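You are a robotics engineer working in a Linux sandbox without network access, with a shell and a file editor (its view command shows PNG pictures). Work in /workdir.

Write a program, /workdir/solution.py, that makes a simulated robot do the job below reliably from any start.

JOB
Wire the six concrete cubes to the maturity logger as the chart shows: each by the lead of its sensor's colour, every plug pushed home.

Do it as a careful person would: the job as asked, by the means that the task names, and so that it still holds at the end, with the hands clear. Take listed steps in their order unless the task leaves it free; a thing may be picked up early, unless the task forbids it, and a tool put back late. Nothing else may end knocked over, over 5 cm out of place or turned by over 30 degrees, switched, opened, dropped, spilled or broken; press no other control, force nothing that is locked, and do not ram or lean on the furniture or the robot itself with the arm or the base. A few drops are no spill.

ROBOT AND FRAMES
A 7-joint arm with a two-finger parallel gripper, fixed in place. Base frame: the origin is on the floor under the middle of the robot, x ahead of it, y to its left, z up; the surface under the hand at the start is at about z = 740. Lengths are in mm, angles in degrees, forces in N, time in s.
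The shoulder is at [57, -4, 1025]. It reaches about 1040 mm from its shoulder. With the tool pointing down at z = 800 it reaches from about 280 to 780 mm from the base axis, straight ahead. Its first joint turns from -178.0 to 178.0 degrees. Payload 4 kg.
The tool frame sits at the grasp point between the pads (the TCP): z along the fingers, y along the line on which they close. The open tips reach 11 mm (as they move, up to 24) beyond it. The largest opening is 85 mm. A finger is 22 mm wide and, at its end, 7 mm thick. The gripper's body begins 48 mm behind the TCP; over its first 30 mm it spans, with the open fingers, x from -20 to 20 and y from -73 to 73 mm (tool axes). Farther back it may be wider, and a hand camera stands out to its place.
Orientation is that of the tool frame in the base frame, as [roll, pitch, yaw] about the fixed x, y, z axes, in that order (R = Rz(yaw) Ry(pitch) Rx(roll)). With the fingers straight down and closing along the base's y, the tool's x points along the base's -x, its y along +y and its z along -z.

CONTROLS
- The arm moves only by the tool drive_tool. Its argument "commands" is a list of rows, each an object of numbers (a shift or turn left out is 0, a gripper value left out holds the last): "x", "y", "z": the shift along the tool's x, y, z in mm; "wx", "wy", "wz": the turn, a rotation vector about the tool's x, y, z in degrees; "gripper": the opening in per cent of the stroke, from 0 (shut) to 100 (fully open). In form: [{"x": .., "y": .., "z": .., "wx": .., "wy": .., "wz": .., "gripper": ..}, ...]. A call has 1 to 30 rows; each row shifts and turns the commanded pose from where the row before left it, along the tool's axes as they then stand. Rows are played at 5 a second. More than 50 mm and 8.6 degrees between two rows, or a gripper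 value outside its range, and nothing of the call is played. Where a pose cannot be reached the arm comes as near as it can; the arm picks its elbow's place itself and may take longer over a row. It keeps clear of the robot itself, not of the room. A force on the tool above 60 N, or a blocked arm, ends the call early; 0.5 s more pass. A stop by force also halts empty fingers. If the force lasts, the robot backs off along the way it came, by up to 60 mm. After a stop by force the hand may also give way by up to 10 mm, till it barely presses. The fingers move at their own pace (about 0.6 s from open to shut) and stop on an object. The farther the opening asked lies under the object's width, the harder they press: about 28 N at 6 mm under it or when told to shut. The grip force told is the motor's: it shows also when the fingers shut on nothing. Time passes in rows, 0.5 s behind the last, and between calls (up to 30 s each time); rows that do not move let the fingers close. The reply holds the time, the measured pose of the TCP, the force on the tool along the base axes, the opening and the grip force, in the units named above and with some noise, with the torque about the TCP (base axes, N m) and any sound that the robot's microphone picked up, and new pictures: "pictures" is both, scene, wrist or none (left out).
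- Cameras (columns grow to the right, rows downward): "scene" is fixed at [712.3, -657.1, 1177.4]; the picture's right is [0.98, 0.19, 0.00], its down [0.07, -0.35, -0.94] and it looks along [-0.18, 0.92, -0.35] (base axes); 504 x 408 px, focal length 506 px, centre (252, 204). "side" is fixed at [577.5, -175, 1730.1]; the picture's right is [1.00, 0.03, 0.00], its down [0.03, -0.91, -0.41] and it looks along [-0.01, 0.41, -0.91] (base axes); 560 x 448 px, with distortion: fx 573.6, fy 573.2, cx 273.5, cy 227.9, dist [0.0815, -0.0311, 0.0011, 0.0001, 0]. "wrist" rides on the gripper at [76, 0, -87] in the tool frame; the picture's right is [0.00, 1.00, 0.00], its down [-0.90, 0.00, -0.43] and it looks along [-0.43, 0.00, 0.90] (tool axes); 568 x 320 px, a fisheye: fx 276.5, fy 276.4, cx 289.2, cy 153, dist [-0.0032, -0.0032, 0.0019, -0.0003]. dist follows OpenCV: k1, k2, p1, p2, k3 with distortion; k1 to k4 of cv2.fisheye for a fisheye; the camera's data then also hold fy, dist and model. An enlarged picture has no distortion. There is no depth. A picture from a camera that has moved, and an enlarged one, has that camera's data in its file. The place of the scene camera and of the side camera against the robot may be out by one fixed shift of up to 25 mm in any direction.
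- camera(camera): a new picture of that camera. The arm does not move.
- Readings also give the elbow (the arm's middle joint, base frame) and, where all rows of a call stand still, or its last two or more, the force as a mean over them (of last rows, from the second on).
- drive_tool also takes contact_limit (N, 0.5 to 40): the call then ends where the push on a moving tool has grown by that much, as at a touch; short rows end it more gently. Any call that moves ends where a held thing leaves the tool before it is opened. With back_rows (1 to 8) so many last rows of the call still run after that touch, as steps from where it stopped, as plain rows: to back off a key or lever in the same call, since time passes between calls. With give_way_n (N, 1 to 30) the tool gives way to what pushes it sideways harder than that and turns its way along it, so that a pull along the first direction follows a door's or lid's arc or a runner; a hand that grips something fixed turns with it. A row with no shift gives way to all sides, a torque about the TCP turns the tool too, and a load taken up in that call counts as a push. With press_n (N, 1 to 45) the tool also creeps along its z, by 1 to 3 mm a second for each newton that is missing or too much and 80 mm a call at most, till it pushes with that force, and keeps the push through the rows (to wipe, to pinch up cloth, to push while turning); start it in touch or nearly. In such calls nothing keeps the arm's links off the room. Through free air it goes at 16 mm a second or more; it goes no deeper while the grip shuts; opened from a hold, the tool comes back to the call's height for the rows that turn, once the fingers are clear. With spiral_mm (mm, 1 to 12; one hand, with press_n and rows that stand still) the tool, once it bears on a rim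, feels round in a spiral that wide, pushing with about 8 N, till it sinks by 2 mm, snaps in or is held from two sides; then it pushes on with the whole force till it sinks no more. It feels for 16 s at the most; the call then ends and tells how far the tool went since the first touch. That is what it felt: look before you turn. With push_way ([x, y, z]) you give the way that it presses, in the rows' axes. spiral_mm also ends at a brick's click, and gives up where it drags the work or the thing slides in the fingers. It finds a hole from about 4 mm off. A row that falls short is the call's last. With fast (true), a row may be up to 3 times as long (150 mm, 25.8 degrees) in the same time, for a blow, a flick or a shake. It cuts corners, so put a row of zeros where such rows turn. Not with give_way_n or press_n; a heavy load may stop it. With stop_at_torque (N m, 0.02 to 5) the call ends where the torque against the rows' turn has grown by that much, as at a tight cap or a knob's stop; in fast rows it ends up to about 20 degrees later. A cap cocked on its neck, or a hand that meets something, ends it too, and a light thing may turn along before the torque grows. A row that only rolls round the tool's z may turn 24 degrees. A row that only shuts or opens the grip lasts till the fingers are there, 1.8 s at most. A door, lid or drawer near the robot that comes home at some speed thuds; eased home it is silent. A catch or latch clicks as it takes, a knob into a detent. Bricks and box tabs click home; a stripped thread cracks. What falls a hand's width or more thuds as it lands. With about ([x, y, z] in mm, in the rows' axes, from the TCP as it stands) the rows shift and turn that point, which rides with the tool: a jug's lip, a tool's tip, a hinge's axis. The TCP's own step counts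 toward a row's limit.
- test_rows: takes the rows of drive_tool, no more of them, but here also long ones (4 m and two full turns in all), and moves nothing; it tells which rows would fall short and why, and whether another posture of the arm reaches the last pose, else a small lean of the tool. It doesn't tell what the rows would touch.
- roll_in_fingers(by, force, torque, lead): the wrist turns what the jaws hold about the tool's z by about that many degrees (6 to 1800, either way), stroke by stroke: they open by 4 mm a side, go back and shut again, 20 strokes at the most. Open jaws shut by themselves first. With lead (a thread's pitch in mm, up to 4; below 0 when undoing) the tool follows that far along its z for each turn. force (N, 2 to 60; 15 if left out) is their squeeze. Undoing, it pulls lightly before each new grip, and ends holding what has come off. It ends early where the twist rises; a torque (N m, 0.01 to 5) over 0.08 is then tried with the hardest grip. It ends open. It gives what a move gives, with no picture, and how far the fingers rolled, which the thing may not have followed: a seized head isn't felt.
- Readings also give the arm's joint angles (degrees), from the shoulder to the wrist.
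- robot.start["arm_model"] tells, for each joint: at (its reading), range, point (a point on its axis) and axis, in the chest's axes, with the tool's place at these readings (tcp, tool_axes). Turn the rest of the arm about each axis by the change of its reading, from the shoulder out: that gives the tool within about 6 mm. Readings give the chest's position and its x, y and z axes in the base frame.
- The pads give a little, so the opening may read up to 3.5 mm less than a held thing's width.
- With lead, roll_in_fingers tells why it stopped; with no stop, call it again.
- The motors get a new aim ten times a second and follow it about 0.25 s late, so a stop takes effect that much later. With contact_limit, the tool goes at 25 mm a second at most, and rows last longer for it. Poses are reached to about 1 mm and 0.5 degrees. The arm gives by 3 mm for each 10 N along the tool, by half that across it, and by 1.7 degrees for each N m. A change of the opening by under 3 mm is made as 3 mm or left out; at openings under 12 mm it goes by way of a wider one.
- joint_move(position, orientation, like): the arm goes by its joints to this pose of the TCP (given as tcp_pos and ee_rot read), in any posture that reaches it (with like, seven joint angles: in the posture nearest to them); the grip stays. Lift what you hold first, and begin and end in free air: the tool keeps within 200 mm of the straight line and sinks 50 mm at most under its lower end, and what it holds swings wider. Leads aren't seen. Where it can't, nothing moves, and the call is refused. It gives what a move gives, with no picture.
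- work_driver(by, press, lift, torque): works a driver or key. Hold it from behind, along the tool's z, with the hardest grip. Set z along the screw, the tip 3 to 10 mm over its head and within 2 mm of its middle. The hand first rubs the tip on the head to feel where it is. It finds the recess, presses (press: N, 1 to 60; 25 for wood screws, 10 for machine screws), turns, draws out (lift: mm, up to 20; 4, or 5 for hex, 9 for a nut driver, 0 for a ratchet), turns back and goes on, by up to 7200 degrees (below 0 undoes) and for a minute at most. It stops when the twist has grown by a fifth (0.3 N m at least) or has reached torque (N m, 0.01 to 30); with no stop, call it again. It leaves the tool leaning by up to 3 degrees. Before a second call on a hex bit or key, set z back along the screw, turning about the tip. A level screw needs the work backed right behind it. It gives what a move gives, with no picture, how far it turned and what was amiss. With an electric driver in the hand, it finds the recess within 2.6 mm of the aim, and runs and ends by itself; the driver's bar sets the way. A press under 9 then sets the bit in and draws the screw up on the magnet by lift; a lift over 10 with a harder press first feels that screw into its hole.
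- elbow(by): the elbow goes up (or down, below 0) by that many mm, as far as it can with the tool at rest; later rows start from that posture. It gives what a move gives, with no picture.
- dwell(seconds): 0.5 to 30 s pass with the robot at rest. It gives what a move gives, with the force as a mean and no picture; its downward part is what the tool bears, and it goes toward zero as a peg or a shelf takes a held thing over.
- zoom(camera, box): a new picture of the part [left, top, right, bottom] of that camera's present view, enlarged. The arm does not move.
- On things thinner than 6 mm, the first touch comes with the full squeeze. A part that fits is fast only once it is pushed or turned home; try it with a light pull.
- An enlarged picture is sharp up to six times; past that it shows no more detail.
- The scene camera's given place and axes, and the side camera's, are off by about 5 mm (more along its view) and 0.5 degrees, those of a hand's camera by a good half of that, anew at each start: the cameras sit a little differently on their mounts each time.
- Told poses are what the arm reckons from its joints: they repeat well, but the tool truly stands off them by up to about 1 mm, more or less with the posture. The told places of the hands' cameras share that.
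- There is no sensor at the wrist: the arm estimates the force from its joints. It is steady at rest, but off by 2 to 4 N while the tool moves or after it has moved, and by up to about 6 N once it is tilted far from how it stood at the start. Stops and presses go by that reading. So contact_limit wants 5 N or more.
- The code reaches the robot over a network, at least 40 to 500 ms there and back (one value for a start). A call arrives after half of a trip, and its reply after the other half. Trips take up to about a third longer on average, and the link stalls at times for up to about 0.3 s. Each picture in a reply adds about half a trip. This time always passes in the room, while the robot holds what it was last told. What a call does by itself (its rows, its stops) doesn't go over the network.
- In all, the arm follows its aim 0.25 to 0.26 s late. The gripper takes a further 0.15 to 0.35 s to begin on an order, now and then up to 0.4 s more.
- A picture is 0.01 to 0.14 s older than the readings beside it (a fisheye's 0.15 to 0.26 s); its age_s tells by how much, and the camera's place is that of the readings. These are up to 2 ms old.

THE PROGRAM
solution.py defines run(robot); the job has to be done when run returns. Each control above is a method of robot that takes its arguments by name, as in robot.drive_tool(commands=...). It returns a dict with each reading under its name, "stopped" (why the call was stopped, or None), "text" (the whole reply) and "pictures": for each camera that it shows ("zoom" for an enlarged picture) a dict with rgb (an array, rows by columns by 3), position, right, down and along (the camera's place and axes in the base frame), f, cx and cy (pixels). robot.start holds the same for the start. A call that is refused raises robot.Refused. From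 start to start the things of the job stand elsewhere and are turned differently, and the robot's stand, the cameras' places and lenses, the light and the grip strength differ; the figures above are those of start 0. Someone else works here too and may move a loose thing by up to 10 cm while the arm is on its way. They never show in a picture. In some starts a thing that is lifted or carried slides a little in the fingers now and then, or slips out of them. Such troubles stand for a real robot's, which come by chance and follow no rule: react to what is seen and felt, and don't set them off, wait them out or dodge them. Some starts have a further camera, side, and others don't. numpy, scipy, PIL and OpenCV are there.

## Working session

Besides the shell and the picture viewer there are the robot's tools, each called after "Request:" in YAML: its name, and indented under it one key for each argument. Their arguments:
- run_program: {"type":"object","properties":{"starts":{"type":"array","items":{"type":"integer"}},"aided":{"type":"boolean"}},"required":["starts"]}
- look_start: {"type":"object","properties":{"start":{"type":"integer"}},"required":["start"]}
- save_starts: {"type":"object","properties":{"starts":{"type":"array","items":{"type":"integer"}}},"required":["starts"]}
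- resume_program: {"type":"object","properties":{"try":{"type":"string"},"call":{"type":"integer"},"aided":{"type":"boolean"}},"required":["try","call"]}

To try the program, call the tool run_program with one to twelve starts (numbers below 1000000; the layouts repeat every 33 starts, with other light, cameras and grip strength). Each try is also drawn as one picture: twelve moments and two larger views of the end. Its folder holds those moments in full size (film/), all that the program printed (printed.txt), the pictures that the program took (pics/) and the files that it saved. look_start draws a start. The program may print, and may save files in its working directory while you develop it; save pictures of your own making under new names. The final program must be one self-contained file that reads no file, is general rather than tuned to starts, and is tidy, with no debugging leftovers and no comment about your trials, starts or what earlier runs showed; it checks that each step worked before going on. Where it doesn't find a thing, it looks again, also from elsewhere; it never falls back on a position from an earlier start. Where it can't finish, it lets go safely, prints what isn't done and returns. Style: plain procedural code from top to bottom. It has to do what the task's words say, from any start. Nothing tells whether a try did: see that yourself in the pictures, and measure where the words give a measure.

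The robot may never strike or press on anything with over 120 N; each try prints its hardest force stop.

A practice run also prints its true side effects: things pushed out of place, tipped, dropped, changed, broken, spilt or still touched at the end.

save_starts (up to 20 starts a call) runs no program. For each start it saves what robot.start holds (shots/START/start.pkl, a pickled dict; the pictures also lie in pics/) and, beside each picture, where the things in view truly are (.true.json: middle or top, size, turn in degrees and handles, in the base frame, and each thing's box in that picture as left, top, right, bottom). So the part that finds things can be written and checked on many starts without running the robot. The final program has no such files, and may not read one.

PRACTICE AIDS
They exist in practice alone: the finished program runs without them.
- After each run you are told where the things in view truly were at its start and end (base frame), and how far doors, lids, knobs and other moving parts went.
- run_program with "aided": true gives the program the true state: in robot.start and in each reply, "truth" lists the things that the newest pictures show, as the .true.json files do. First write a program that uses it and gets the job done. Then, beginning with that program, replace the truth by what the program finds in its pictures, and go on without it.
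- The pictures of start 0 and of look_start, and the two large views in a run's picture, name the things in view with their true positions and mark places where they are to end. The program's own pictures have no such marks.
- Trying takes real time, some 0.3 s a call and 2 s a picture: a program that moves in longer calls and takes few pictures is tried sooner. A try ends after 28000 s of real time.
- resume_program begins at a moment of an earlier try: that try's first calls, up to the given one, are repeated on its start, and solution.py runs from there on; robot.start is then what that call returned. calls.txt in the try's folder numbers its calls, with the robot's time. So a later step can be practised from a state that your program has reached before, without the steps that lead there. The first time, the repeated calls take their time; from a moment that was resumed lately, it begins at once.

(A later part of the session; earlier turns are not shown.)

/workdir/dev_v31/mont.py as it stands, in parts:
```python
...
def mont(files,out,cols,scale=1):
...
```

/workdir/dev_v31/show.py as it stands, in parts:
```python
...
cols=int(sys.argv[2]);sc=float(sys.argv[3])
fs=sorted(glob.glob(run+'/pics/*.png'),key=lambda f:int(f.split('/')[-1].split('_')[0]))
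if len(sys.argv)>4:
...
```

Request:
run_program:
  starts: [330,332,335,338,341,344,347,350,353,356,359,362]

```text
start 330: the program ran to its end; ended at 1822 s after 950 calls; force stops 0; side effects: none; picture: runs/035_start330/film.png
truly, at the start (base frame, mm): green probe lead middle [534.0, 343.0, 742.0]; green probe plug middle [645.0, 212.0, 746.0], turned -145.0 degrees; green probe plug middle [675.0, 233.0, 746.0], turned 36.0 degrees; red probe lead middle [881.0, -22.0, 744.0]; red probe plug middle [808.0, 141.0, 746.0], turned -159.0 degrees; red probe plug middle [843.0, 148.0, 746.0], turned -158.0 degrees; white probe lead middle [430.0, 326.0, 742.0]; white probe plug middle [539.0, 185.0, 746.0], turned -126.0 degrees; white probe plug middle [560.0, 214.0, 746.0], turned 54.0 degrees; blue probe lead middle [835.0, -22.0, 743.0]; blue probe plug middle [672.0, 47.0, 746.0], turned -118.0 degrees; blue probe plug middle [690.0, 78.0, 746.0], turned -119.0 degrees; yellow probe lead middle [558.0, 504.0, 742.0]; yellow probe plug middle [597.0, 331.0, 746.0], turned 19.0 degrees; yellow probe plug middle [631.0, 342.0, 746.0], turned 19.0 degrees; purple probe lead middle [762.0, -6.0, 744.0]
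truly, at the end (base frame, mm): green probe lead middle [381.0, 268.0, 864.0]; green probe plug middle [535.0, 59.0, 804.0], turned -155.0 degrees; green probe plug middle [237.0, 403.0, 868.0], turned 178.0 degrees; red probe lead middle [489.0, 189.0, 858.0]; red probe plug middle [308.0, 302.0, 868.0], turned 27.0 degrees; red probe plug middle [465.0, 129.0, 804.0], turned 34.0 degrees; white probe lead middle [521.0, 146.0, 838.0]; white probe plug middle [558.0, 36.0, 804.0], turned -151.0 degrees; white probe plug middle [428.0, 242.0, 868.0], turned 139.0 degrees; blue probe lead middle [590.0, 102.0, 830.0]; blue probe plug middle [488.0, 106.0, 804.0], turned 23.0 degrees; blue probe plug middle [668.0, -54.0, 868.0], turned 5.0 degrees; yellow probe lead middle [639.0, 22.0, 858.0]; yellow probe plug middle [582.0, 13.0, 804.0], turned -103.0 degrees; yellow probe plug middle [737.0, -170.0, 868.0], turned -49.0 degrees; purple probe lead middle [728.0, -25.0, 847.0]

start 332: the program ran to its end; ended at 1608 s after 770 calls; force stops 0; side effects: none; picture: runs/035_start332/film.png
truly, at the start (base frame, mm): green probe lead middle [565.0, 45.0, 742.0]; green probe plug middle [545.0, -137.0, 746.0], turned -176.0 degrees; green probe plug middle [574.0, -122.0, 746.0], turned -180.0 degrees; red probe lead middle [583.0, -412.0, 742.0]; red probe plug middle [645.0, -245.0, 746.0], turned -27.0 degrees; red probe plug middle [675.0, -262.0, 746.0], turned 145.0 degrees; white probe lead middle [501.0, -50.0, 742.0]; white probe plug middle [512.0, -226.0, 746.0], turned -171.0 degrees; white probe plug middle [547.0, -221.0, 746.0], turned 9.0 degrees; blue probe lead middle [451.0, -476.0, 742.0]; blue probe plug middle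 [454.0, -299.0, 746.0], turned 173.0 degrees; blue probe plug middle [489.0, -303.0, 746.0], turned 173.0 degrees; yellow probe lead middle [587.0, 27.0, 744.0]; yellow probe plug middle [622.0, -147.0, 746.0], turned -171.0 degrees; yellow probe plug middle [651.0, -136.0, 746.0], turned -160.0 degrees; purple probe lead middle [525.0, -526.0, 743.0]
truly, at the end (base frame, mm): green probe lead middle [425.0, 9.0, 841.0]; green probe plug middle [370.0, -237.0, 804.0], turned -147.0 degrees; green probe plug middle [378.0, 229.0, 868.0], turned 176.0 degrees; red probe lead middle [420.0, -84.0, 880.0]; red probe plug middle [394.0, 99.0, 868.0], turned 121.0 degrees; red probe plug middle [370.0, -138.0, 804.0], turned 47.0 degrees; white probe lead middle [444.0, -125.0, 812.0]; white probe plug middle [370.0, -270.0, 804.0], turned 168.0 degrees; white probe plug middle [375.0, -37.0, 868.0], turned 134.0 degrees; blue probe lead middle [427.0, -337.0, 813.0]; blue probe plug middle [370.0, -171.0, 804.0], turned 47.0 degrees; blue probe plug middle [355.0, -413.0, 868.0], turned -5.0 degrees; yellow probe lead middle [441.0, -446.0, 828.0]; yellow probe plug middle [354.0, -537.0, 868.0], turned 139.0 degrees; yellow probe plug middle [370.0, -303.0, 804.0], turned 157.0 degrees; purple probe lead middle [415.0, -454.0, 831.0]

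start 335: the program ran to its end; ended at 1707 s after 935 calls; force stops 0; side effects: none; picture: runs/035_start335/film.png
truly, at the start (base frame, mm): green probe lead middle [497.0, -102.0, 743.0]; green probe plug middle [485.0, -280.0, 746.0], turned -178.0 degrees; green probe plug middle [521.0, -274.0, 746.0], turned -176.0 degrees; red probe lead middle [520.0, -561.0, 743.0]; red probe plug middle [480.0, -388.0, 746.0], turned -172.0 degrees; red probe plug middle [514.0, -385.0, 746.0], turned -177.0 degrees; white probe lead middle [433.0, -110.0, 742.0]; white probe plug middle [398.0, -283.0, 746.0], turned 174.0 degrees; white probe plug middle [433.0, -287.0, 746.0], turned -5.0 degrees; blue probe lead middle [430.0, -604.0, 742.0]; blue probe plug middle [398.0, -429.0, 746.0], turned 177.0 degrees; blue probe plug middle [433.0, -431.0, 746.0], turned 177.0 degrees; yellow probe lead middle [541.0, -8.0, 743.0]; yellow probe plug middle [547.0, -183.0, 746.0], turned 13.0 degrees; yellow probe plug middle [584.0, -180.0, 746.0], turned 9.0 degrees; purple probe lead middle [549.0, -637.0, 743.0]
truly, at the end (base frame, mm): green probe lead middle [377.0, -136.0, 831.0]; green probe plug middle [327.0, 73.0, 868.0], turned -103.0 degrees; green probe plug middle [320.0, -386.0, 804.0], turned 143.0 degrees; red probe lead middle [395.0, -236.0, 821.0]; red probe plug middle [320.0, -288.0, 804.0], turned -16.0 degrees; red probe plug middle [337.0, -52.0, 868.0], turned -97.0 degrees; white probe lead middle [399.0, -280.0, 810.0]; white probe plug middle [320.0, -420.0, 804.0], turned -110.0 degrees; white probe plug middle [335.0, -186.0, 868.0], turned -99.0 degrees; blue probe lead middle [411.0, -454.0, 818.0];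 blue probe plug middle [320.0, -321.0, 804.0], turned 16.0 degrees; blue probe plug middle [359.0, -547.0, 868.0], turned -38.0 degrees; yellow probe lead middle [406.0, -604.0, 832.0]; yellow probe plug middle [339.0, -681.0, 868.0], turned 119.0 degrees; yellow probe plug middle [320.0, -453.0, 804.0], turned -149.0 degrees; purple probe lead middle [360.0, -577.0, 848.0]

start 338: the program ran to its end; ended at 1621 s after 863 calls; force stops 0; side effects: none; picture: runs/035_start338/film.png
truly, at the start (base frame, mm): green probe lead middle [473.0, 288.0, 743.0]; green probe plug middle [589.0, 166.0, 746.0], turned 58.0 degrees; green probe plug middle [623.0, 184.0, 746.0], turned 51.0 degrees; red probe lead middle [911.0, 84.0, 743.0]; red probe plug middle [761.0, 201.0, 746.0], turned 36.0 degrees; red probe plug middle [816.0, 210.0, 746.0], turned -116.0 degrees; white probe lead middle [427.0, 335.0, 743.0]; white probe plug middle [552.0, 209.0, 746.0], turned 48.0 degrees; white probe plug middle [571.0, 236.0, 746.0], turned -138.0 degrees; blue probe lead middle [811.0, -66.0, 742.0]; blue probe plug middle [671.0, 42.0, 746.0], turned -133.0 degrees; blue probe plug middle [695.0, 67.0, 746.0], turned -133.0 degrees; yellow probe lead middle [521.0, 452.0, 742.0]; yellow probe plug middle [644.0, 324.0, 746.0], turned 50.0 degrees; yellow probe plug middle [667.0, 351.0, 746.0], turned 50.0 degrees; purple probe lead middle [832.0, 169.0, 742.0]
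truly, at the end (base frame, mm): green probe lead middle [398.0, 264.0, 825.0]; green probe plug middle [535.0, 59.0, 804.0], turned -119.0 degrees; green probe plug middle [206.0, 382.0, 868.0], turned -141.0 degrees; red probe lead middle [435.0, 286.0, 831.0]; red probe plug middle [303.0, 290.0, 868.0], turned 70.0 degrees; red probe plug middle [465.0, 129.0, 804.0], turned 78.0 degrees; white probe lead middle [505.0, 214.0, 819.0]; white probe plug middle [558.0, 36.0, 804.0], turned -154.0 degrees; white probe plug middle [410.0, 220.0, 868.0], turned -164.0 degrees; blue probe lead middle [654.0, -1.0, 825.0]; blue probe plug middle [488.0, 106.0, 804.0], turned 71.0 degrees; blue probe plug middle [634.0, -71.0, 868.0], turned 38.0 degrees; yellow probe lead middle [740.0, -12.0, 817.0]; yellow probe plug middle [743.0, -132.0, 868.0], turned 139.0 degrees; yellow probe plug middle [582.0, 13.0, 804.0], turned -137.0 degrees; purple probe lead middle [697.0, -69.0, 850.0]

start 341: the program ran to its end; ended at 4564 s after 2177 calls; force stops 1, the hardest at 106 N; side effects: none; picture: runs/035_start341/film.png
truly, at the start (base frame, mm): green probe lead middle [517.0, 374.0, 744.0]; green probe plug middle [646.0, 282.0, 746.0], turned -148.0 degrees; green probe plug middle [676.0, 301.0, 746.0], turned 32.0 degrees; red probe lead middle [887.0, 49.0, 743.0]; red probe plug middle [772.0, 173.0, 746.0], turned -140.0 degrees; red probe plug middle [793.0, 208.0, 746.0], turned -145.0 degrees; white probe lead middle [512.0, 355.0, 742.0]; white probe plug middle [582.0, 193.0, 746.0], turned -151.0 degrees; white probe plug middle [612.0, 210.0, 746.0], turned 29.0 degrees; blue probe lead middle [746.0, 4.0, 742.0]; blue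 probe plug middle [603.0, 112.0, 746.0], turned -146.0 degrees; blue probe plug middle [632.0, 131.0, 746.0], turned -146.0 degrees; yellow probe lead middle [543.0, 517.0, 742.0]; yellow probe plug middle [597.0, 349.0, 746.0], turned 24.0 degrees; yellow probe plug middle [630.0, 363.0, 746.0], turned 24.0 degrees; purple probe lead middle [853.0, -2.0, 743.0]
truly, at the end (base frame, mm): green probe lead middle [359.0, 272.0, 866.0]; green probe plug middle [185.0, 420.0, 868.0], turned 54.0 degrees; green probe plug middle [523.0, 71.0, 804.0], turned -100.0 degrees; red probe lead middle [444.0, 234.0, 864.0]; red probe plug middle [266.0, 324.0, 868.0], turned -6.0 degrees; red probe plug middle [453.0, 141.0, 804.0], turned -2.0 degrees; white probe lead middle [501.0, 212.0, 819.0]; white probe plug middle [546.0, 48.0, 804.0], turned 30.0 degrees; white probe plug middle [370.0, 235.0, 868.0], turned -27.0 degrees; blue probe lead middle [631.0, 70.0, 802.0]; blue probe plug middle [476.0, 118.0, 804.0], turned 72.0 degrees; blue probe plug middle [649.0, -5.0, 868.0], turned 89.0 degrees; yellow probe lead middle [520.0, 176.0, 828.0]; yellow probe plug middle [549.0, 142.0, 751.0], turned -130.0 degrees; yellow probe plug middle [530.0, 143.0, 751.0], turned -156.0 degrees; purple probe lead middle [657.0, 19.0, 866.0]
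Not done: the yellow lead is not home in its logger.
Not done: the yellow lead is not home in its sensor.

start 344: the program ran to its end; ended at 1532 s after 855 calls; force stops 0; side effects: none; picture: runs/035_start344/film.png
truly, at the start (base frame, mm): green probe lead middle [553.0, 71.0, 743.0]; green probe plug middle [535.0, -111.0, 746.0], turned -179.0 degrees; green probe plug middle [571.0, -98.0, 746.0], turned 0.0 degrees; red probe lead middle [656.0, -354.0, 742.0]; red probe plug middle [532.0, -228.0, 746.0], turned 39.0 degrees; red probe plug middle [560.0, -206.0, 746.0], turned 39.0 degrees; white probe lead middle [478.0, 54.0, 742.0]; white probe plug middle [454.0, -121.0, 746.0], turned 178.0 degrees; white probe plug middle [489.0, -122.0, 746.0], turned -2.0 degrees; blue probe lead middle [475.0, -518.0, 742.0]; blue probe plug middle [450.0, -341.0, 746.0], turned 169.0 degrees; blue probe plug middle [484.0, -348.0, 746.0], turned 168.0 degrees; yellow probe lead middle [616.0, -12.0, 744.0]; yellow probe plug middle [629.0, -188.0, 746.0], turned -167.0 degrees; yellow probe plug middle [663.0, -183.0, 746.0], turned -168.0 degrees; purple probe lead middle [664.0, -479.0, 742.0]
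truly, at the end (base frame, mm): green probe lead middle [442.0, -31.0, 857.0]; green probe plug middle [391.0, 225.0, 868.0], turned 177.0 degrees; green probe plug middle [370.0, -237.0, 804.0], turned 164.0 degrees; red probe lead middle [472.0, -13.0, 820.0]; red probe plug middle [370.0, -138.0, 804.0], turned 49.0 degrees; red probe plug middle [376.0, 90.0, 868.0], turned -62.0 degrees; white probe lead middle [434.0, -94.0, 833.0]; white probe plug middle [370.0, -270.0, 804.0], turned 179.0 degrees; white probe plug middle [353.0, -42.0, 868.0], turned 175.0 degrees; blue probe lead middle [416.0, -239.0, 836.0]; blue probe plug middle [370.0, -171.0, 804.0], turned 28.0 degrees; blue probe plug middle [352.0, -400.0, 868.0], turned 36.0 degrees; yellow probe lead middle [443.0, -405.0, 804.0]; yellow probe plug middle [354.0, -538.0, 868.0], turned 47.0 degrees; yellow probe plug middle [370.0, -303.0, 804.0], turned 156.0 degrees; purple probe lead middle [400.0, -452.0, 822.0]

start 347: the program ran to its end; ended at 4116 s after 2221 calls; force stops 0; side effects: none; picture: runs/035_start347/film.png
truly, at the start (base frame, mm): green probe lead middle [468.0, 618.0, 743.0]; green probe plug middle [517.0, 445.0, 746.0], turned -158.0 degrees; green probe plug middle [548.0, 463.0, 746.0], turned -156.0 degrees; red probe lead middle [878.0, 230.0, 742.0]; red probe plug middle [742.0, 334.0, 746.0], turned 60.0 degrees; red probe plug middle [760.0, 364.0, 746.0], turned 60.0 degrees; white probe lead middle [504.0, 437.0, 742.0]; white probe plug middle [627.0, 327.0, 746.0], turned -147.0 degrees; white probe plug middle [657.0, 347.0, 746.0], turned 33.0 degrees; blue probe lead middle [838.0, 47.0, 742.0]; blue probe plug middle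 [701.0, 162.0, 746.0], turned -153.0 degrees; blue probe plug middle [732.0, 178.0, 746.0], turned 29.0 degrees; yellow probe lead middle [515.0, 645.0, 743.0]; yellow probe plug middle [595.0, 489.0, 746.0], turned 29.0 degrees; yellow probe plug middle [627.0, 506.0, 746.0], turned 34.0 degrees; purple probe lead middle [808.0, 164.0, 742.0]
truly, at the end (base frame, mm): green probe lead middle [407.0, 405.0, 823.0]; green probe plug middle [535.0, 201.0, 804.0], turned -155.0 degrees; green probe plug middle [208.0, 523.0, 868.0], turned -140.0 degrees; red probe lead middle [465.0, 345.0, 809.0]; red probe plug middle [288.0, 427.0, 868.0], turned 130.0 degrees; red probe plug middle [465.0, 271.0, 804.0], turned 35.0 degrees; white probe lead middle [549.0, 271.0, 841.0]; white probe plug middle [558.0, 177.0, 804.0], turned -136.0 degrees; white probe plug middle [401.0, 344.0, 868.0], turned -164.0 degrees; blue probe lead middle [626.0, 175.0, 808.0]; blue probe plug middle [488.0, 247.0, 804.0], turned 58.0 degrees; blue probe plug middle [653.0, 89.0, 868.0], turned 37.0 degrees; yellow probe lead middle [605.0, 163.0, 871.0]; yellow probe plug middle [581.0, 154.0, 804.0], turned 16.0 degrees; yellow probe plug middle [719.0, -26.0, 868.0], turned -51.0 degrees; purple probe lead middle [706.0, 92.0, 826.0]

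start 350: the program ran to its end; ended at 1780 s after 996 calls; force stops 0; side effects: none; picture: runs/035_start350/film.png
truly, at the start (base frame, mm): green probe lead middle [470.0, 389.0, 742.0]; green probe plug middle [581.0, 252.0, 746.0], turned -135.0 degrees; green probe plug middle [606.0, 277.0, 746.0], turned 45.0 degrees; red probe lead middle [837.0, -19.0, 745.0]; red probe plug middle [789.0, 149.0, 746.0], turned 16.0 degrees; red probe plug middle [825.0, 155.0, 746.0], turned -178.0 degrees; white probe lead middle [448.0, 294.0, 742.0]; white probe plug middle [564.0, 159.0, 746.0], turned -113.0 degrees; white probe plug middle [578.0, 192.0, 746.0], turned 67.0 degrees; blue probe lead middle [805.0, -79.0, 743.0]; blue probe plug middle [670.0, 53.0, 746.0], turned -135.0 degrees; blue probe plug middle [710.0, 53.0, 746.0], turned 39.0 degrees; yellow probe lead middle [619.0, 378.0, 742.0]; yellow probe plug middle [707.0, 225.0, 746.0], turned 36.0 degrees; yellow probe plug middle [736.0, 245.0, 746.0], turned 36.0 degrees; purple probe lead middle [894.0, -21.0, 743.0]
truly, at the end (base frame, mm): green probe lead middle [398.0, 268.0, 845.0]; green probe plug middle [535.0, 59.0, 804.0], turned -158.0 degrees; green probe plug middle [197.0, 362.0, 868.0], turned -96.0 degrees; red probe lead middle [487.0, 203.0, 833.0]; red probe plug middle [320.0, 305.0, 868.0], turned 168.0 degrees; red probe plug middle [465.0, 129.0, 804.0], turned -103.0 degrees; white probe lead middle [535.0, 185.0, 810.0]; white probe plug middle [558.0, 36.0, 804.0], turned -118.0 degrees; white probe plug middle [422.0, 233.0, 868.0], turned 159.0 degrees; blue probe lead middle [597.0, 61.0, 824.0]; blue probe plug middle [488.0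, 106.0, 804.0], turned 23.0 degrees; blue probe plug middle [637.0, -79.0, 868.0], turned 41.0 degrees; yellow probe lead middle [745.0, -16.0, 817.0]; yellow probe plug middle [770.0, -133.0, 868.0], turned 88.0 degrees; yellow probe plug middle [582.0, 13.0, 804.0], turned -129.0 degrees; purple probe lead middle [700.0, -98.0, 854.0]

start 353: the program ran to its end; ended at 1899 s after 1017 calls; force stops 0; side effects: none; picture: runs/035_start353/film.png
truly, at the start (base frame, mm): green probe lead middle [540.0, 454.0, 744.0]; green probe plug middle [604.0, 294.0, 746.0], turned -154.0 degrees; green probe plug middle [637.0, 310.0, 746.0], turned 26.0 degrees; red probe lead middle [808.0, 26.0, 744.0]; red probe plug middle [741.0, 179.0, 746.0], turned -165.0 degrees; red probe plug middle [769.0, 206.0, 746.0], turned -157.0 degrees; white probe lead middle [430.0, 341.0, 742.0]; white probe plug middle [545.0, 207.0, 746.0], turned -134.0 degrees; white probe plug middle [569.0, 232.0, 746.0], turned 46.0 degrees; blue probe lead middle [745.0, -44.0, 743.0]; blue probe plug middle [599.0, 59.0, 746.0], turned 48.0 degrees; blue probe plug middle [625.0, 82.0, 746.0], turned 48.0 degrees; yellow probe lead middle [360.0, 496.0, 742.0]; yellow probe plug middle [521.0, 425.0, 746.0], turned 72.0 degrees; yellow probe plug middle [532.0, 458.0, 746.0], turned 72.0 degrees; purple probe lead middle [797.0, 31.0, 744.0]
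truly, at the end (base frame, mm): green probe lead middle [325.0, 326.0, 872.0]; green probe plug middle [142.0, 464.0, 868.0], turned 132.0 degrees; green probe plug middle [464.0, 130.0, 804.0], turned -112.0 degrees; red probe lead middle [312.0, 355.0, 827.0]; red probe plug middle [212.0, 347.0, 868.0], turned 42.0 degrees; red probe plug middle [394.0, 200.0, 804.0], turned 48.0 degrees; white probe lead middle [444.0, 268.0, 812.0]; white probe plug middle [487.0, 107.0, 804.0], turned -121.0 degrees; white probe plug middle [331.0, 273.0, 868.0], turned -160.0 degrees; blue probe lead middle [577.0, 62.0, 814.0]; blue probe plug middle [570.0, -9.0, 868.0], turned -92.0 degrees; blue probe plug middle [418.0, 177.0, 804.0], turned 90.0 degrees; yellow probe lead middle [671.0, 41.0, 813.0]; yellow probe plug middle [685.0, -83.0, 868.0], turned 98.0 degrees; yellow probe plug middle [511.0, 83.0, 804.0], turned -127.0 degrees; purple probe lead middle [641.0, -2.0, 835.0]

start 356: the program ran to its end; ended at 3825 s after 2090 calls; force stops 0; side effects: none; picture: runs/035_start356/film.png
truly, at the start (base frame, mm): green probe lead middle [590.0, -48.0, 743.0]; green probe plug middle [538.0, -215.0, 746.0], turned -6.0 degrees; green probe plug middle [571.0, -225.0, 746.0], turned -12.0 degrees; red probe lead middle [647.0, -501.0, 743.0]; red probe plug middle [628.0, -327.0, 746.0], turned -177.0 degrees; red probe plug middle [665.0, -323.0, 746.0], turned 179.0 degrees; white probe lead middle [484.0, 104.0, 742.0]; white probe plug middle [478.0, -74.0, 746.0], turned -164.0 degrees; white probe plug middle [513.0, -64.0, 746.0], turned 16.0 degrees; blue probe lead middle [478.0, -526.0, 742.0]; blue probe plug middle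 [461.0, -350.0, 746.0], turned 180.0 degrees; blue probe plug middle [496.0, -350.0, 746.0], turned 180.0 degrees; yellow probe lead middle [594.0, 91.0, 743.0]; yellow probe plug middle [616.0, -82.0, 746.0], turned 13.0 degrees; yellow probe plug middle [659.0, -77.0, 746.0], turned 16.0 degrees; purple probe lead middle [599.0, -528.0, 743.0]
truly, at the end (base frame, mm): green probe lead middle [421.0, -35.0, 822.0]; green probe plug middle [370.0, -237.0, 804.0], turned -57.0 degrees; green probe plug middle [379.0, 228.0, 868.0], turned -87.0 degrees; red probe lead middle [422.0, -88.0, 821.0]; red probe plug middle [382.0, 94.0, 868.0], turned -33.0 degrees; red probe plug middle [370.0, -138.0, 804.0], turned 46.0 degrees; white probe lead middle [427.0, -118.0, 801.0]; white probe plug middle [370.0, -270.0, 804.0], turned 164.0 degrees; white probe plug middle [361.0, -32.0, 868.0], turned 171.0 degrees; blue probe lead middle [446.0, -338.0, 809.0]; blue probe plug middle [370.0, -171.0, 804.0], turned 48.0 degrees; blue probe plug middle [380.0, -396.0, 868.0], turned -9.0 degrees; yellow probe lead middle [404.0, -331.0, 850.0]; yellow probe plug middle [366.0, -533.0, 868.0], turned -177.0 degrees; yellow probe plug middle [370.0, -303.0, 804.0], turned -161.0 degrees; purple probe lead middle [430.0, -207.0, 799.0]
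Not done: the purple lead is not home in its sensor.

start 359: the program ran to its end; ended at 1948 s after 1062 calls; force stops 0; side effects: none; picture: runs/035_start359/film.png
truly, at the start (base frame, mm): green probe lead middle [601.0, -96.0, 744.0]; green probe plug middle [537.0, -258.0, 746.0], turned -14.0 degrees; green probe plug middle [571.0, -266.0, 746.0], turned -14.0 degrees; red probe lead middle [494.0, -607.0, 744.0]; red probe plug middle [555.0, -442.0, 746.0], turned -26.0 degrees; red probe plug middle [587.0, -456.0, 746.0], turned -24.0 degrees; white probe lead middle [535.0, -52.0, 742.0]; white probe plug middle [439.0, -200.0, 746.0], turned 155.0 degrees; white probe plug middle [472.0, -215.0, 746.0], turned 161.0 degrees; blue probe lead middle [506.0, -541.0, 742.0]; blue probe plug middle [419.0, -387.0, 746.0], turned 24.0 degrees; blue probe plug middle [451.0, -373.0, 746.0], turned 23.0 degrees; yellow probe lead middle [541.0, 14.0, 744.0]; yellow probe plug middle [574.0, -158.0, 746.0], turned 11.0 degrees; yellow probe plug middle [609.0, -152.0, 746.0], turned 9.0 degrees; purple probe lead middle [488.0, -464.0, 745.0]
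truly, at the end (base frame, mm): green probe lead middle [354.0, -55.0, 858.0]; green probe plug middle [331.0, 174.0, 868.0], turned 127.0 degrees; green probe plug middle [320.0, -286.0, 804.0], turned -161.0 degrees; red probe lead middle [407.0, -96.0, 808.0]; red probe plug middle [342.0, 48.0, 868.0], turned 10.0 degrees; red probe plug middle [320.0, -188.0, 804.0], turned 48.0 degrees; white probe lead middle [350.0, -138.0, 850.0]; white probe plug middle [320.0, -319.0, 804.0], turned 110.0 degrees; white probe plug middle [313.0, -90.0, 868.0], turned 69.0 degrees; blue probe lead middle [411.0, -357.0, 815.0]; blue probe plug middle [320.0, -221.0, 804.0], turned -7.0 degrees; blue probe plug middle [337.0, -466.0, 868.0], turned -49.0 degrees; yellow probe lead middle [394.0, -492.0, 835.0]; yellow probe plug middle [307.0, -588.0, 868.0], turned -137.0 degrees; yellow probe plug middle [320.0, -353.0, 804.0], turned 169.0 degrees; purple probe lead middle [367.0, -502.0, 816.0]

start 362: the program ran to its end; ended at 1749 s after 872 calls; force stops 0; side effects: none; picture: runs/035_start362/film.png
truly, at the start (base frame, mm): green probe lead middle [641.0, 424.0, 743.0]; green probe plug middle [691.0, 259.0, 746.0], turned -161.0 degrees; green probe plug middle [726.0, 271.0, 746.0], turned 19.0 degrees; red probe lead middle [812.0, 167.0, 742.0]; red probe plug middle [636.0, 185.0, 746.0], turned -104.0 degrees; red probe plug middle [644.0, 218.0, 746.0], turned 76.0 degrees; white probe lead middle [429.0, 408.0, 742.0]; white probe plug middle [543.0, 273.0, 746.0], turned -134.0 degrees; white probe plug middle [568.0, 299.0, 746.0], turned 46.0 degrees; blue probe lead middle [812.0, -1.0, 742.0]; blue probe plug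 middle [686.0, 123.0, 746.0], turned -140.0 degrees; blue probe plug middle [713.0, 145.0, 746.0], turned -141.0 degrees; yellow probe lead middle [509.0, 469.0, 742.0]; yellow probe plug middle [650.0, 362.0, 746.0], turned 59.0 degrees; yellow probe plug middle [668.0, 392.0, 746.0], turned 58.0 degrees; purple probe lead middle [867.0, 74.0, 743.0]
truly, at the end (base frame, mm): green probe lead middle [464.0, 311.0, 841.0]; green probe plug middle [259.0, 436.0, 868.0], turned 133.0 degrees; green probe plug middle [570.0, 95.0, 804.0], turned -156.0 degrees; red probe lead middle [495.0, 298.0, 819.0]; red probe plug middle [500.0, 165.0, 804.0], turned 73.0 degrees; red probe plug middle [363.0, 353.0, 868.0], turned -51.0 degrees; white probe lead middle [507.0, 239.0, 833.0]; white probe plug middle [594.0, 71.0, 804.0], turned -134.0 degrees; white probe plug middle [413.0, 217.0, 868.0], turned -164.0 degrees; blue probe lead middle [710.0, 74.0, 812.0]; blue probe plug middle [524.0, 141.0, 804.0], turned 66.0 degrees; blue probe plug middle [714.0, -14.0, 868.0], turned 44.0 degrees; yellow probe lead middle [776.0, 23.0, 818.0]; yellow probe plug middle [790.0, -108.0, 868.0], turned -134.0 degrees; yellow probe plug middle [617.0, 48.0, 804.0], turned -103.0 degrees; purple probe lead middle [760.0, 2.0, 837.0]
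```

```bash
cd /workdir; md5sum solution.py; ls runs/035_start341 runs/035_start341/film; head -5 runs/035_start341/calls.txt; grep -n -i "stop" runs/035_start341/calls.txt | head -20; cat dev/p9_dev.py; cat dev/pics.py; cat dev/mont.py; cat dev/sm.py
```

```text
6447bb8ce711842808cde02d96400492  solution.py
runs/035_start341:
calls.txt
film
film.png
pics
printed.txt
solution.py

runs/035_start341/film:
00_0s.png
01_80s.png
02_198s.png
03_482s.png
04_828s.png
05_1135s.png
06_1557s.png
07_2122s.png
08_2747s.png
09_3379s.png
10_3946s.png
11_4564s.png
1 7.4 s joint_move
2 10.2 s joint_move
3 11.5 s dwell
4 11.9 s zoom
5 14.2 s joint_move


def log(job, *items):
    def short(v):
        if isinstance(v, (float, np.floating)): return '%.2f' % v
        if isinstance(v, np.ndarray): return str(np.round(v, 1).tolist())
        return str(v).replace('np.float64', '').replace('np.float32', '')
    with open('log.txt', 'a') as f:
        print('%.0f #%d' % (job['reading']['t'], job.get('n', 0)), *map(short, items), file=f)


def keep(job, picture):
    import pickle
    job['n'] = job.get('n', 0) + 1
    meta = {k: v for k, v in picture.items() if k != 'rgb'}
    state = {k: v for k, v in job.items() if k not in ('robot', 'reading', 'lens', 'clutter')}
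    with open('meta.pkl', 'ab') as f:
        pickle.dump((job['n'], meta, present_pose(job), state), f)


def moved_cubes(job, picture, along):
    out = {}
    for colour, place in job["first"].items():
        if abs(to_bench(job, place)[0] - along) < 180:
            found = [s for s in sensors_in(picture, place, 90) if np.linalg.norm(s["place"] - place) < 80]
            out[colour[0]] = round(np.linalg.norm(found[0]["place"] - place)) if found else None
    return out
import sys,glob,cv2,numpy as np
from mont import mont
run=glob.glob('/workdir/runs/%s_start%s'%(sys.argv[1].zfill(3),sys.argv[2]))[0]
cols=int(sys.argv[3]);sc=float(sys.argv[4])
fs=sorted(glob.glob(run+'/pics/*zoom.png'),key=lambda f:int(f.split('/')[-1].split('_')[0]))
want=[]
for a in sys.argv[5:]:
    if '-' in a[1:]: x,y=a.split('-');want+=range(int(x),int(y)+1)
    else: want.append(int(a))
ims=[]
for n in want:
    i=cv2.imread(fs[n-1 if n>0 else n]);cv2.putText(i,'#%d'%n,(5,35),0,1.2,(255,0,255),3);ims.append(i)
mont(ims,'/workdir/dev/a.png',cols,sc)
import sys,cv2,numpy as np
def mont(files,out,cols,scale=1):
    ims=[cv2.imread(f) if isinstance(f,str) else f for f in files]
    h=max(i.shape[0] for i in ims);w=max(i.shape[1] for i in ims)
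    rows=(len(ims)+cols-1)//cols
    M=np.zeros((rows*h,cols*w,3),np.uint8)
    for k,i in enumerate(ims):
        M[k//cols*h:k//cols*h+i.shape[0],k%cols*w:k%cols*w+i.shape[1]]=i
    if scale!=1: M=cv2.resize(M,None,fx=scale,fy=scale,interpolation=cv2.INTER_CUBIC if scale>1 else cv2.INTER_AREA)
    cv2.imwrite(out,M)
if __name__=='__main__':
    mont(sys.argv[4:],sys.argv[1],int(sys.argv[2]),float(sys.argv[3]))
import sys,glob,re
# sm.py RUN [starts]: one line for each connect
for run in sorted(glob.glob('/workdir/runs/%s_start*'%sys.argv[1].zfill(3))):
    s=run.split('start')[1]
    if len(sys.argv)>2 and s not in sys.argv[2:]: continue
    out='START '+s
    for ln,l in enumerate(open(run+'/log.txt'),1):
        l=l.replace(', ',',').replace('.0,',',').replace('.0]',']');w=l.split()
        k=w[2]
        if k=='==': out+='\n L%d %s %s%s:'%(ln,w[1],w[3][0],w[4][0].upper())
        elif k in('red','green','blue','white','yellow','purple'): out+=' c'+('^' if ',746]' not in w[3] else '')+('0' if w[-1]=='None' else '')
        elif k=='near': out+=(' n0' if w[3]=='[]' else '')
        elif k=='grasp': out+=' g0' if w[3]=='None' else ' ~' if w[3].split(',')[2]=='True' else ''
        elif k=='take':
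            ok=0.8<float(w[7])<9 if w[3]=='drawing' else 9<float(w[7])<13.5
            out+=' %s'%{'p':'T','f':'f','d':'d'}[w[3][0]]+('' if ok else '(w%s)'%w[7][:-1])+('(t%s)'%w[5][:-1] if float(w[5])>2.2 else '')
        elif k=='grip': out+='' if -5.5<float(w[3])<3.1 and abs(int(w[4]))<7 and float(w[5])>0.6 else '(%s,%s,%s)'%(w[3][:-1],w[4],w[5])
        elif k=='laid': out+=('s' if w[-1]=='True' else 'l') if w[3]=='True' else 'L!'
        elif k=='hole': out+=' H'+('' if float(w[5])>0.8 else '(m%s)'%w[5])+('' if -7<float(w[8])<6 and abs(int(w[9]))<9 and float(w[10])>0.6 else '(%s,%s,%s)'%(w[8][:-1],w[9],w[10]))
        elif k=='poke': out+='p' if float(w[5])<5.8 else 'P'
        elif k=='boot': out+=' b' if 2<float(w[3])<9 else ' B%s'%w[3][:-1]
        elif k=='bear': out+='.' if 'stopped' not in l else '!'
        elif k=='push': out+='*' if w[5]!='0' else '0'
        elif k=='seat':
            r=w[9]
            if w[5]=='-90' and r not in('None','inf') and float(r)<1: continue
            out+=('' if w[5]=='None' else ' '+w[3][0]+w[4][0].upper())+('?' if r=='None' else '=E' if r=='inf' else '=%.1f'%float(r))
        elif k=='moved':
            big=re.findall(r"'(\w)': (\d\d+)",l);out+=' <moved %s>'%' '.join(a+b for a,b in big) if big else ''
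        elif k in('way','spot','logger','cubes','chart','order'): pass
        elif k=='REFUSED': out+=' R'
        elif k=='pull': out+=' U(%s)'%w[3]
        elif k=='pulled': out+='(sl%s z%s F%s)'%(w[3][:-1],w[6].split(',')[-1][:-1],w[7].split(',')[-1][:-1])
        elif k=='swept': out+=' sw%s'%w[-2][:-3]
        else: out+=' <'+' '.join(w[2:])[:60]+'>'
    print(out+'  [t %s]'%w[0])
```

View /workdir/runs/035_start341/film.png

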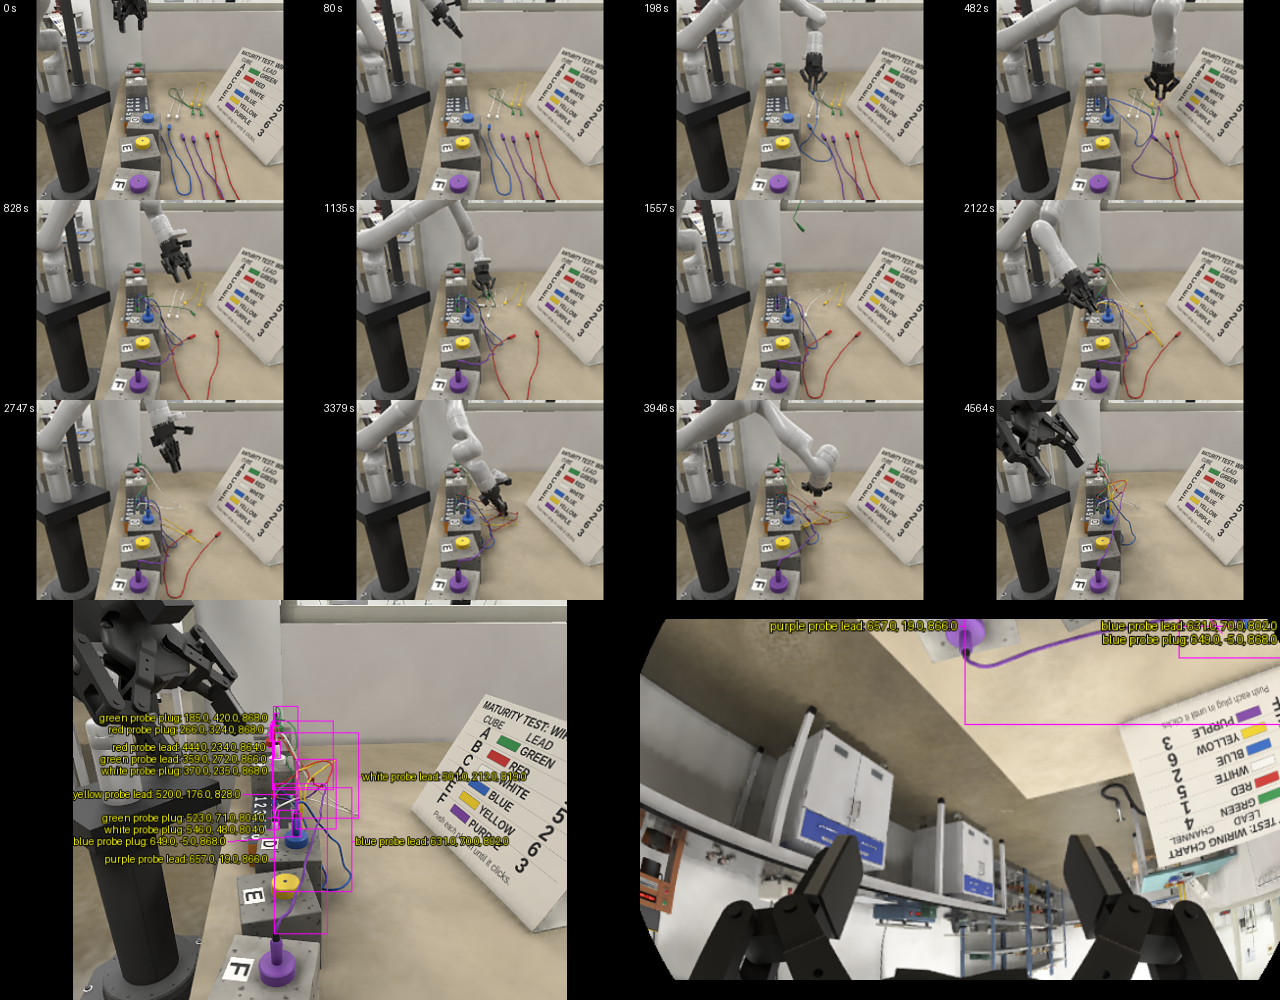

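View /workdir/runs/035_start356/film.png

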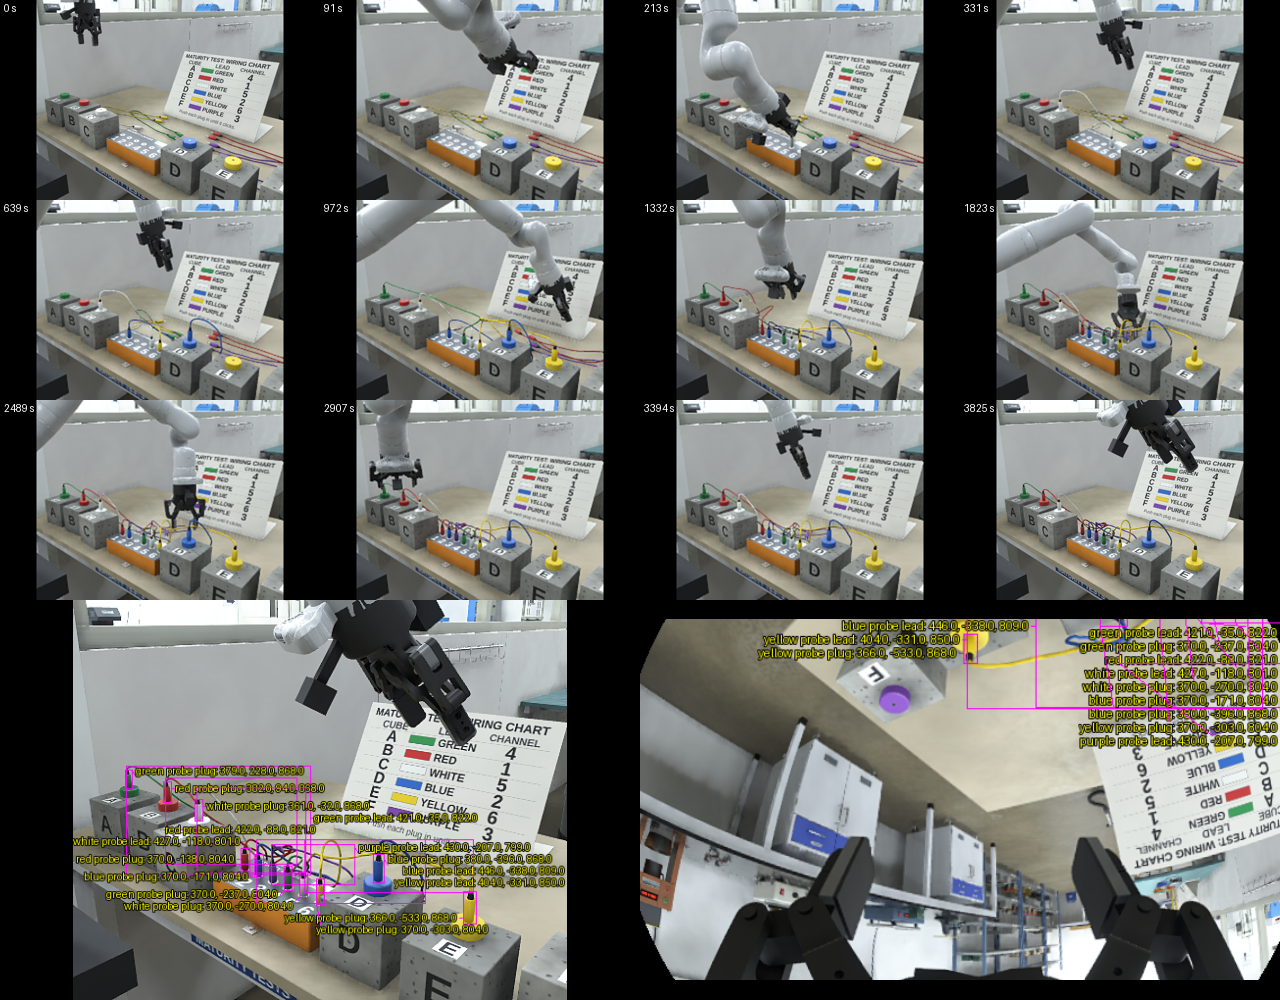

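```bash
cd /workdir/dev; export PYTHONDONTWRITEBYTECODE=1; cat > /workdir/dev/tl.py <<'E'
import sys,glob,re,cv2
from mont import mont
# tl.py RUN START t0 t1 cols size : pictures between robot times
run=glob.glob('/workdir/runs/%s_start%s'%(sys.argv[1].zfill(3),sys.argv[2]))[0]
calls=[l.split() for l in open(run+'/calls.txt')]
fs=sorted(glob.glob(run+'/pics/*.png'),key=lambda f:int(f.split('/')[-1].split('_')[0]))
fs=[f for f in fs if not f.split('/')[-1].startswith('000')]
pc=[c for c in calls if c[3] in('zoom','camera')]
print(len(fs),len(pc))
t0,t1=float(sys.argv[3]),float(sys.argv[4]);sz=int(sys.argv[6])
ims=[]
for c,f in zip(pc,fs):
    if t0<=float(c[1])<=t1:
        i=cv2.imread(f)
        if c[3]=='camera': i=i[:,124:444]
        i=cv2.resize(i,(sz,sz),interpolation=cv2.INTER_AREA)
        cv2.putText(i,'%s c%s %.0fs'%(f.split('/')[-1].split('_')[0],c[0],float(c[1])),(3,16),0,0.5,(0,255,255),2);ims.append(i)
mont(ims,'/workdir/dev/a.png',int(sys.argv[5]),1)
E
ls ../runs/035_start356/pics | head -8; ls ../runs/035_start356/pics | wc -l; python3 tl.py 35 356 1330 1950 7 250
```

```text
000_scene.json
000_scene.png
000_side.json
000_side.png
000_wrist.json
000_wrist.png
006_zoom.json
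006_zoom.png
612
303 303
```

View /workdir/dev/a.png

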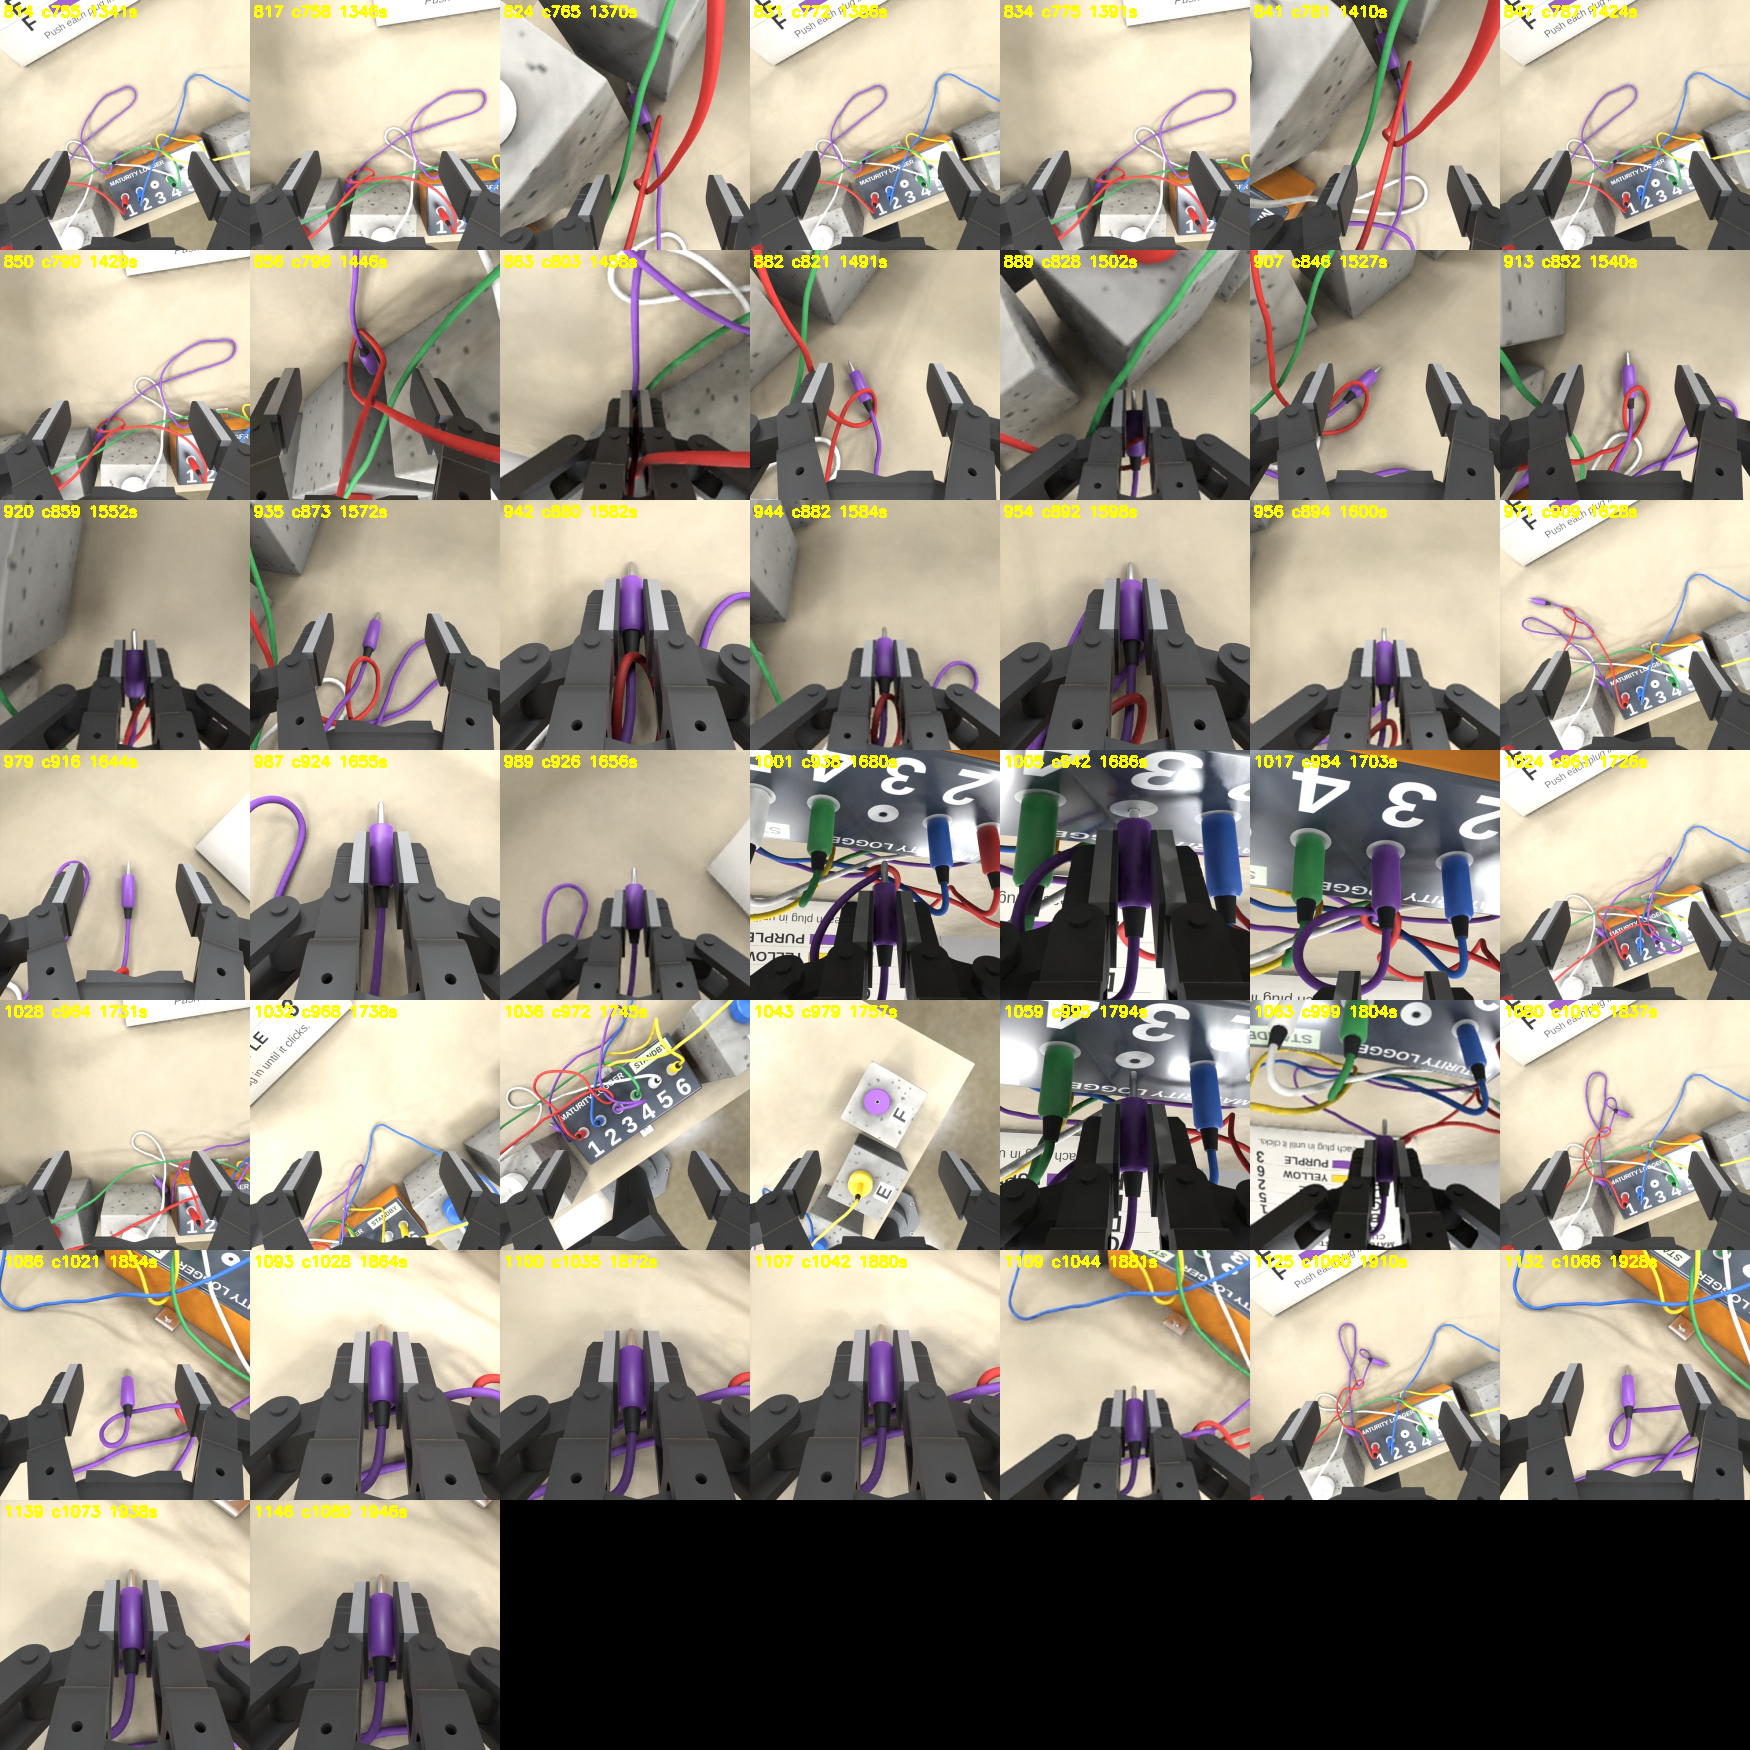

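```bash
cd /workdir/dev; export PYTHONDONTWRITEBYTECODE=1; python3 tl.py 35 356 1950 2800 9 200; cp a.png b.png; python3 tl.py 35 356 2800 3900 10 180
```

```text
303 303
303 303
```

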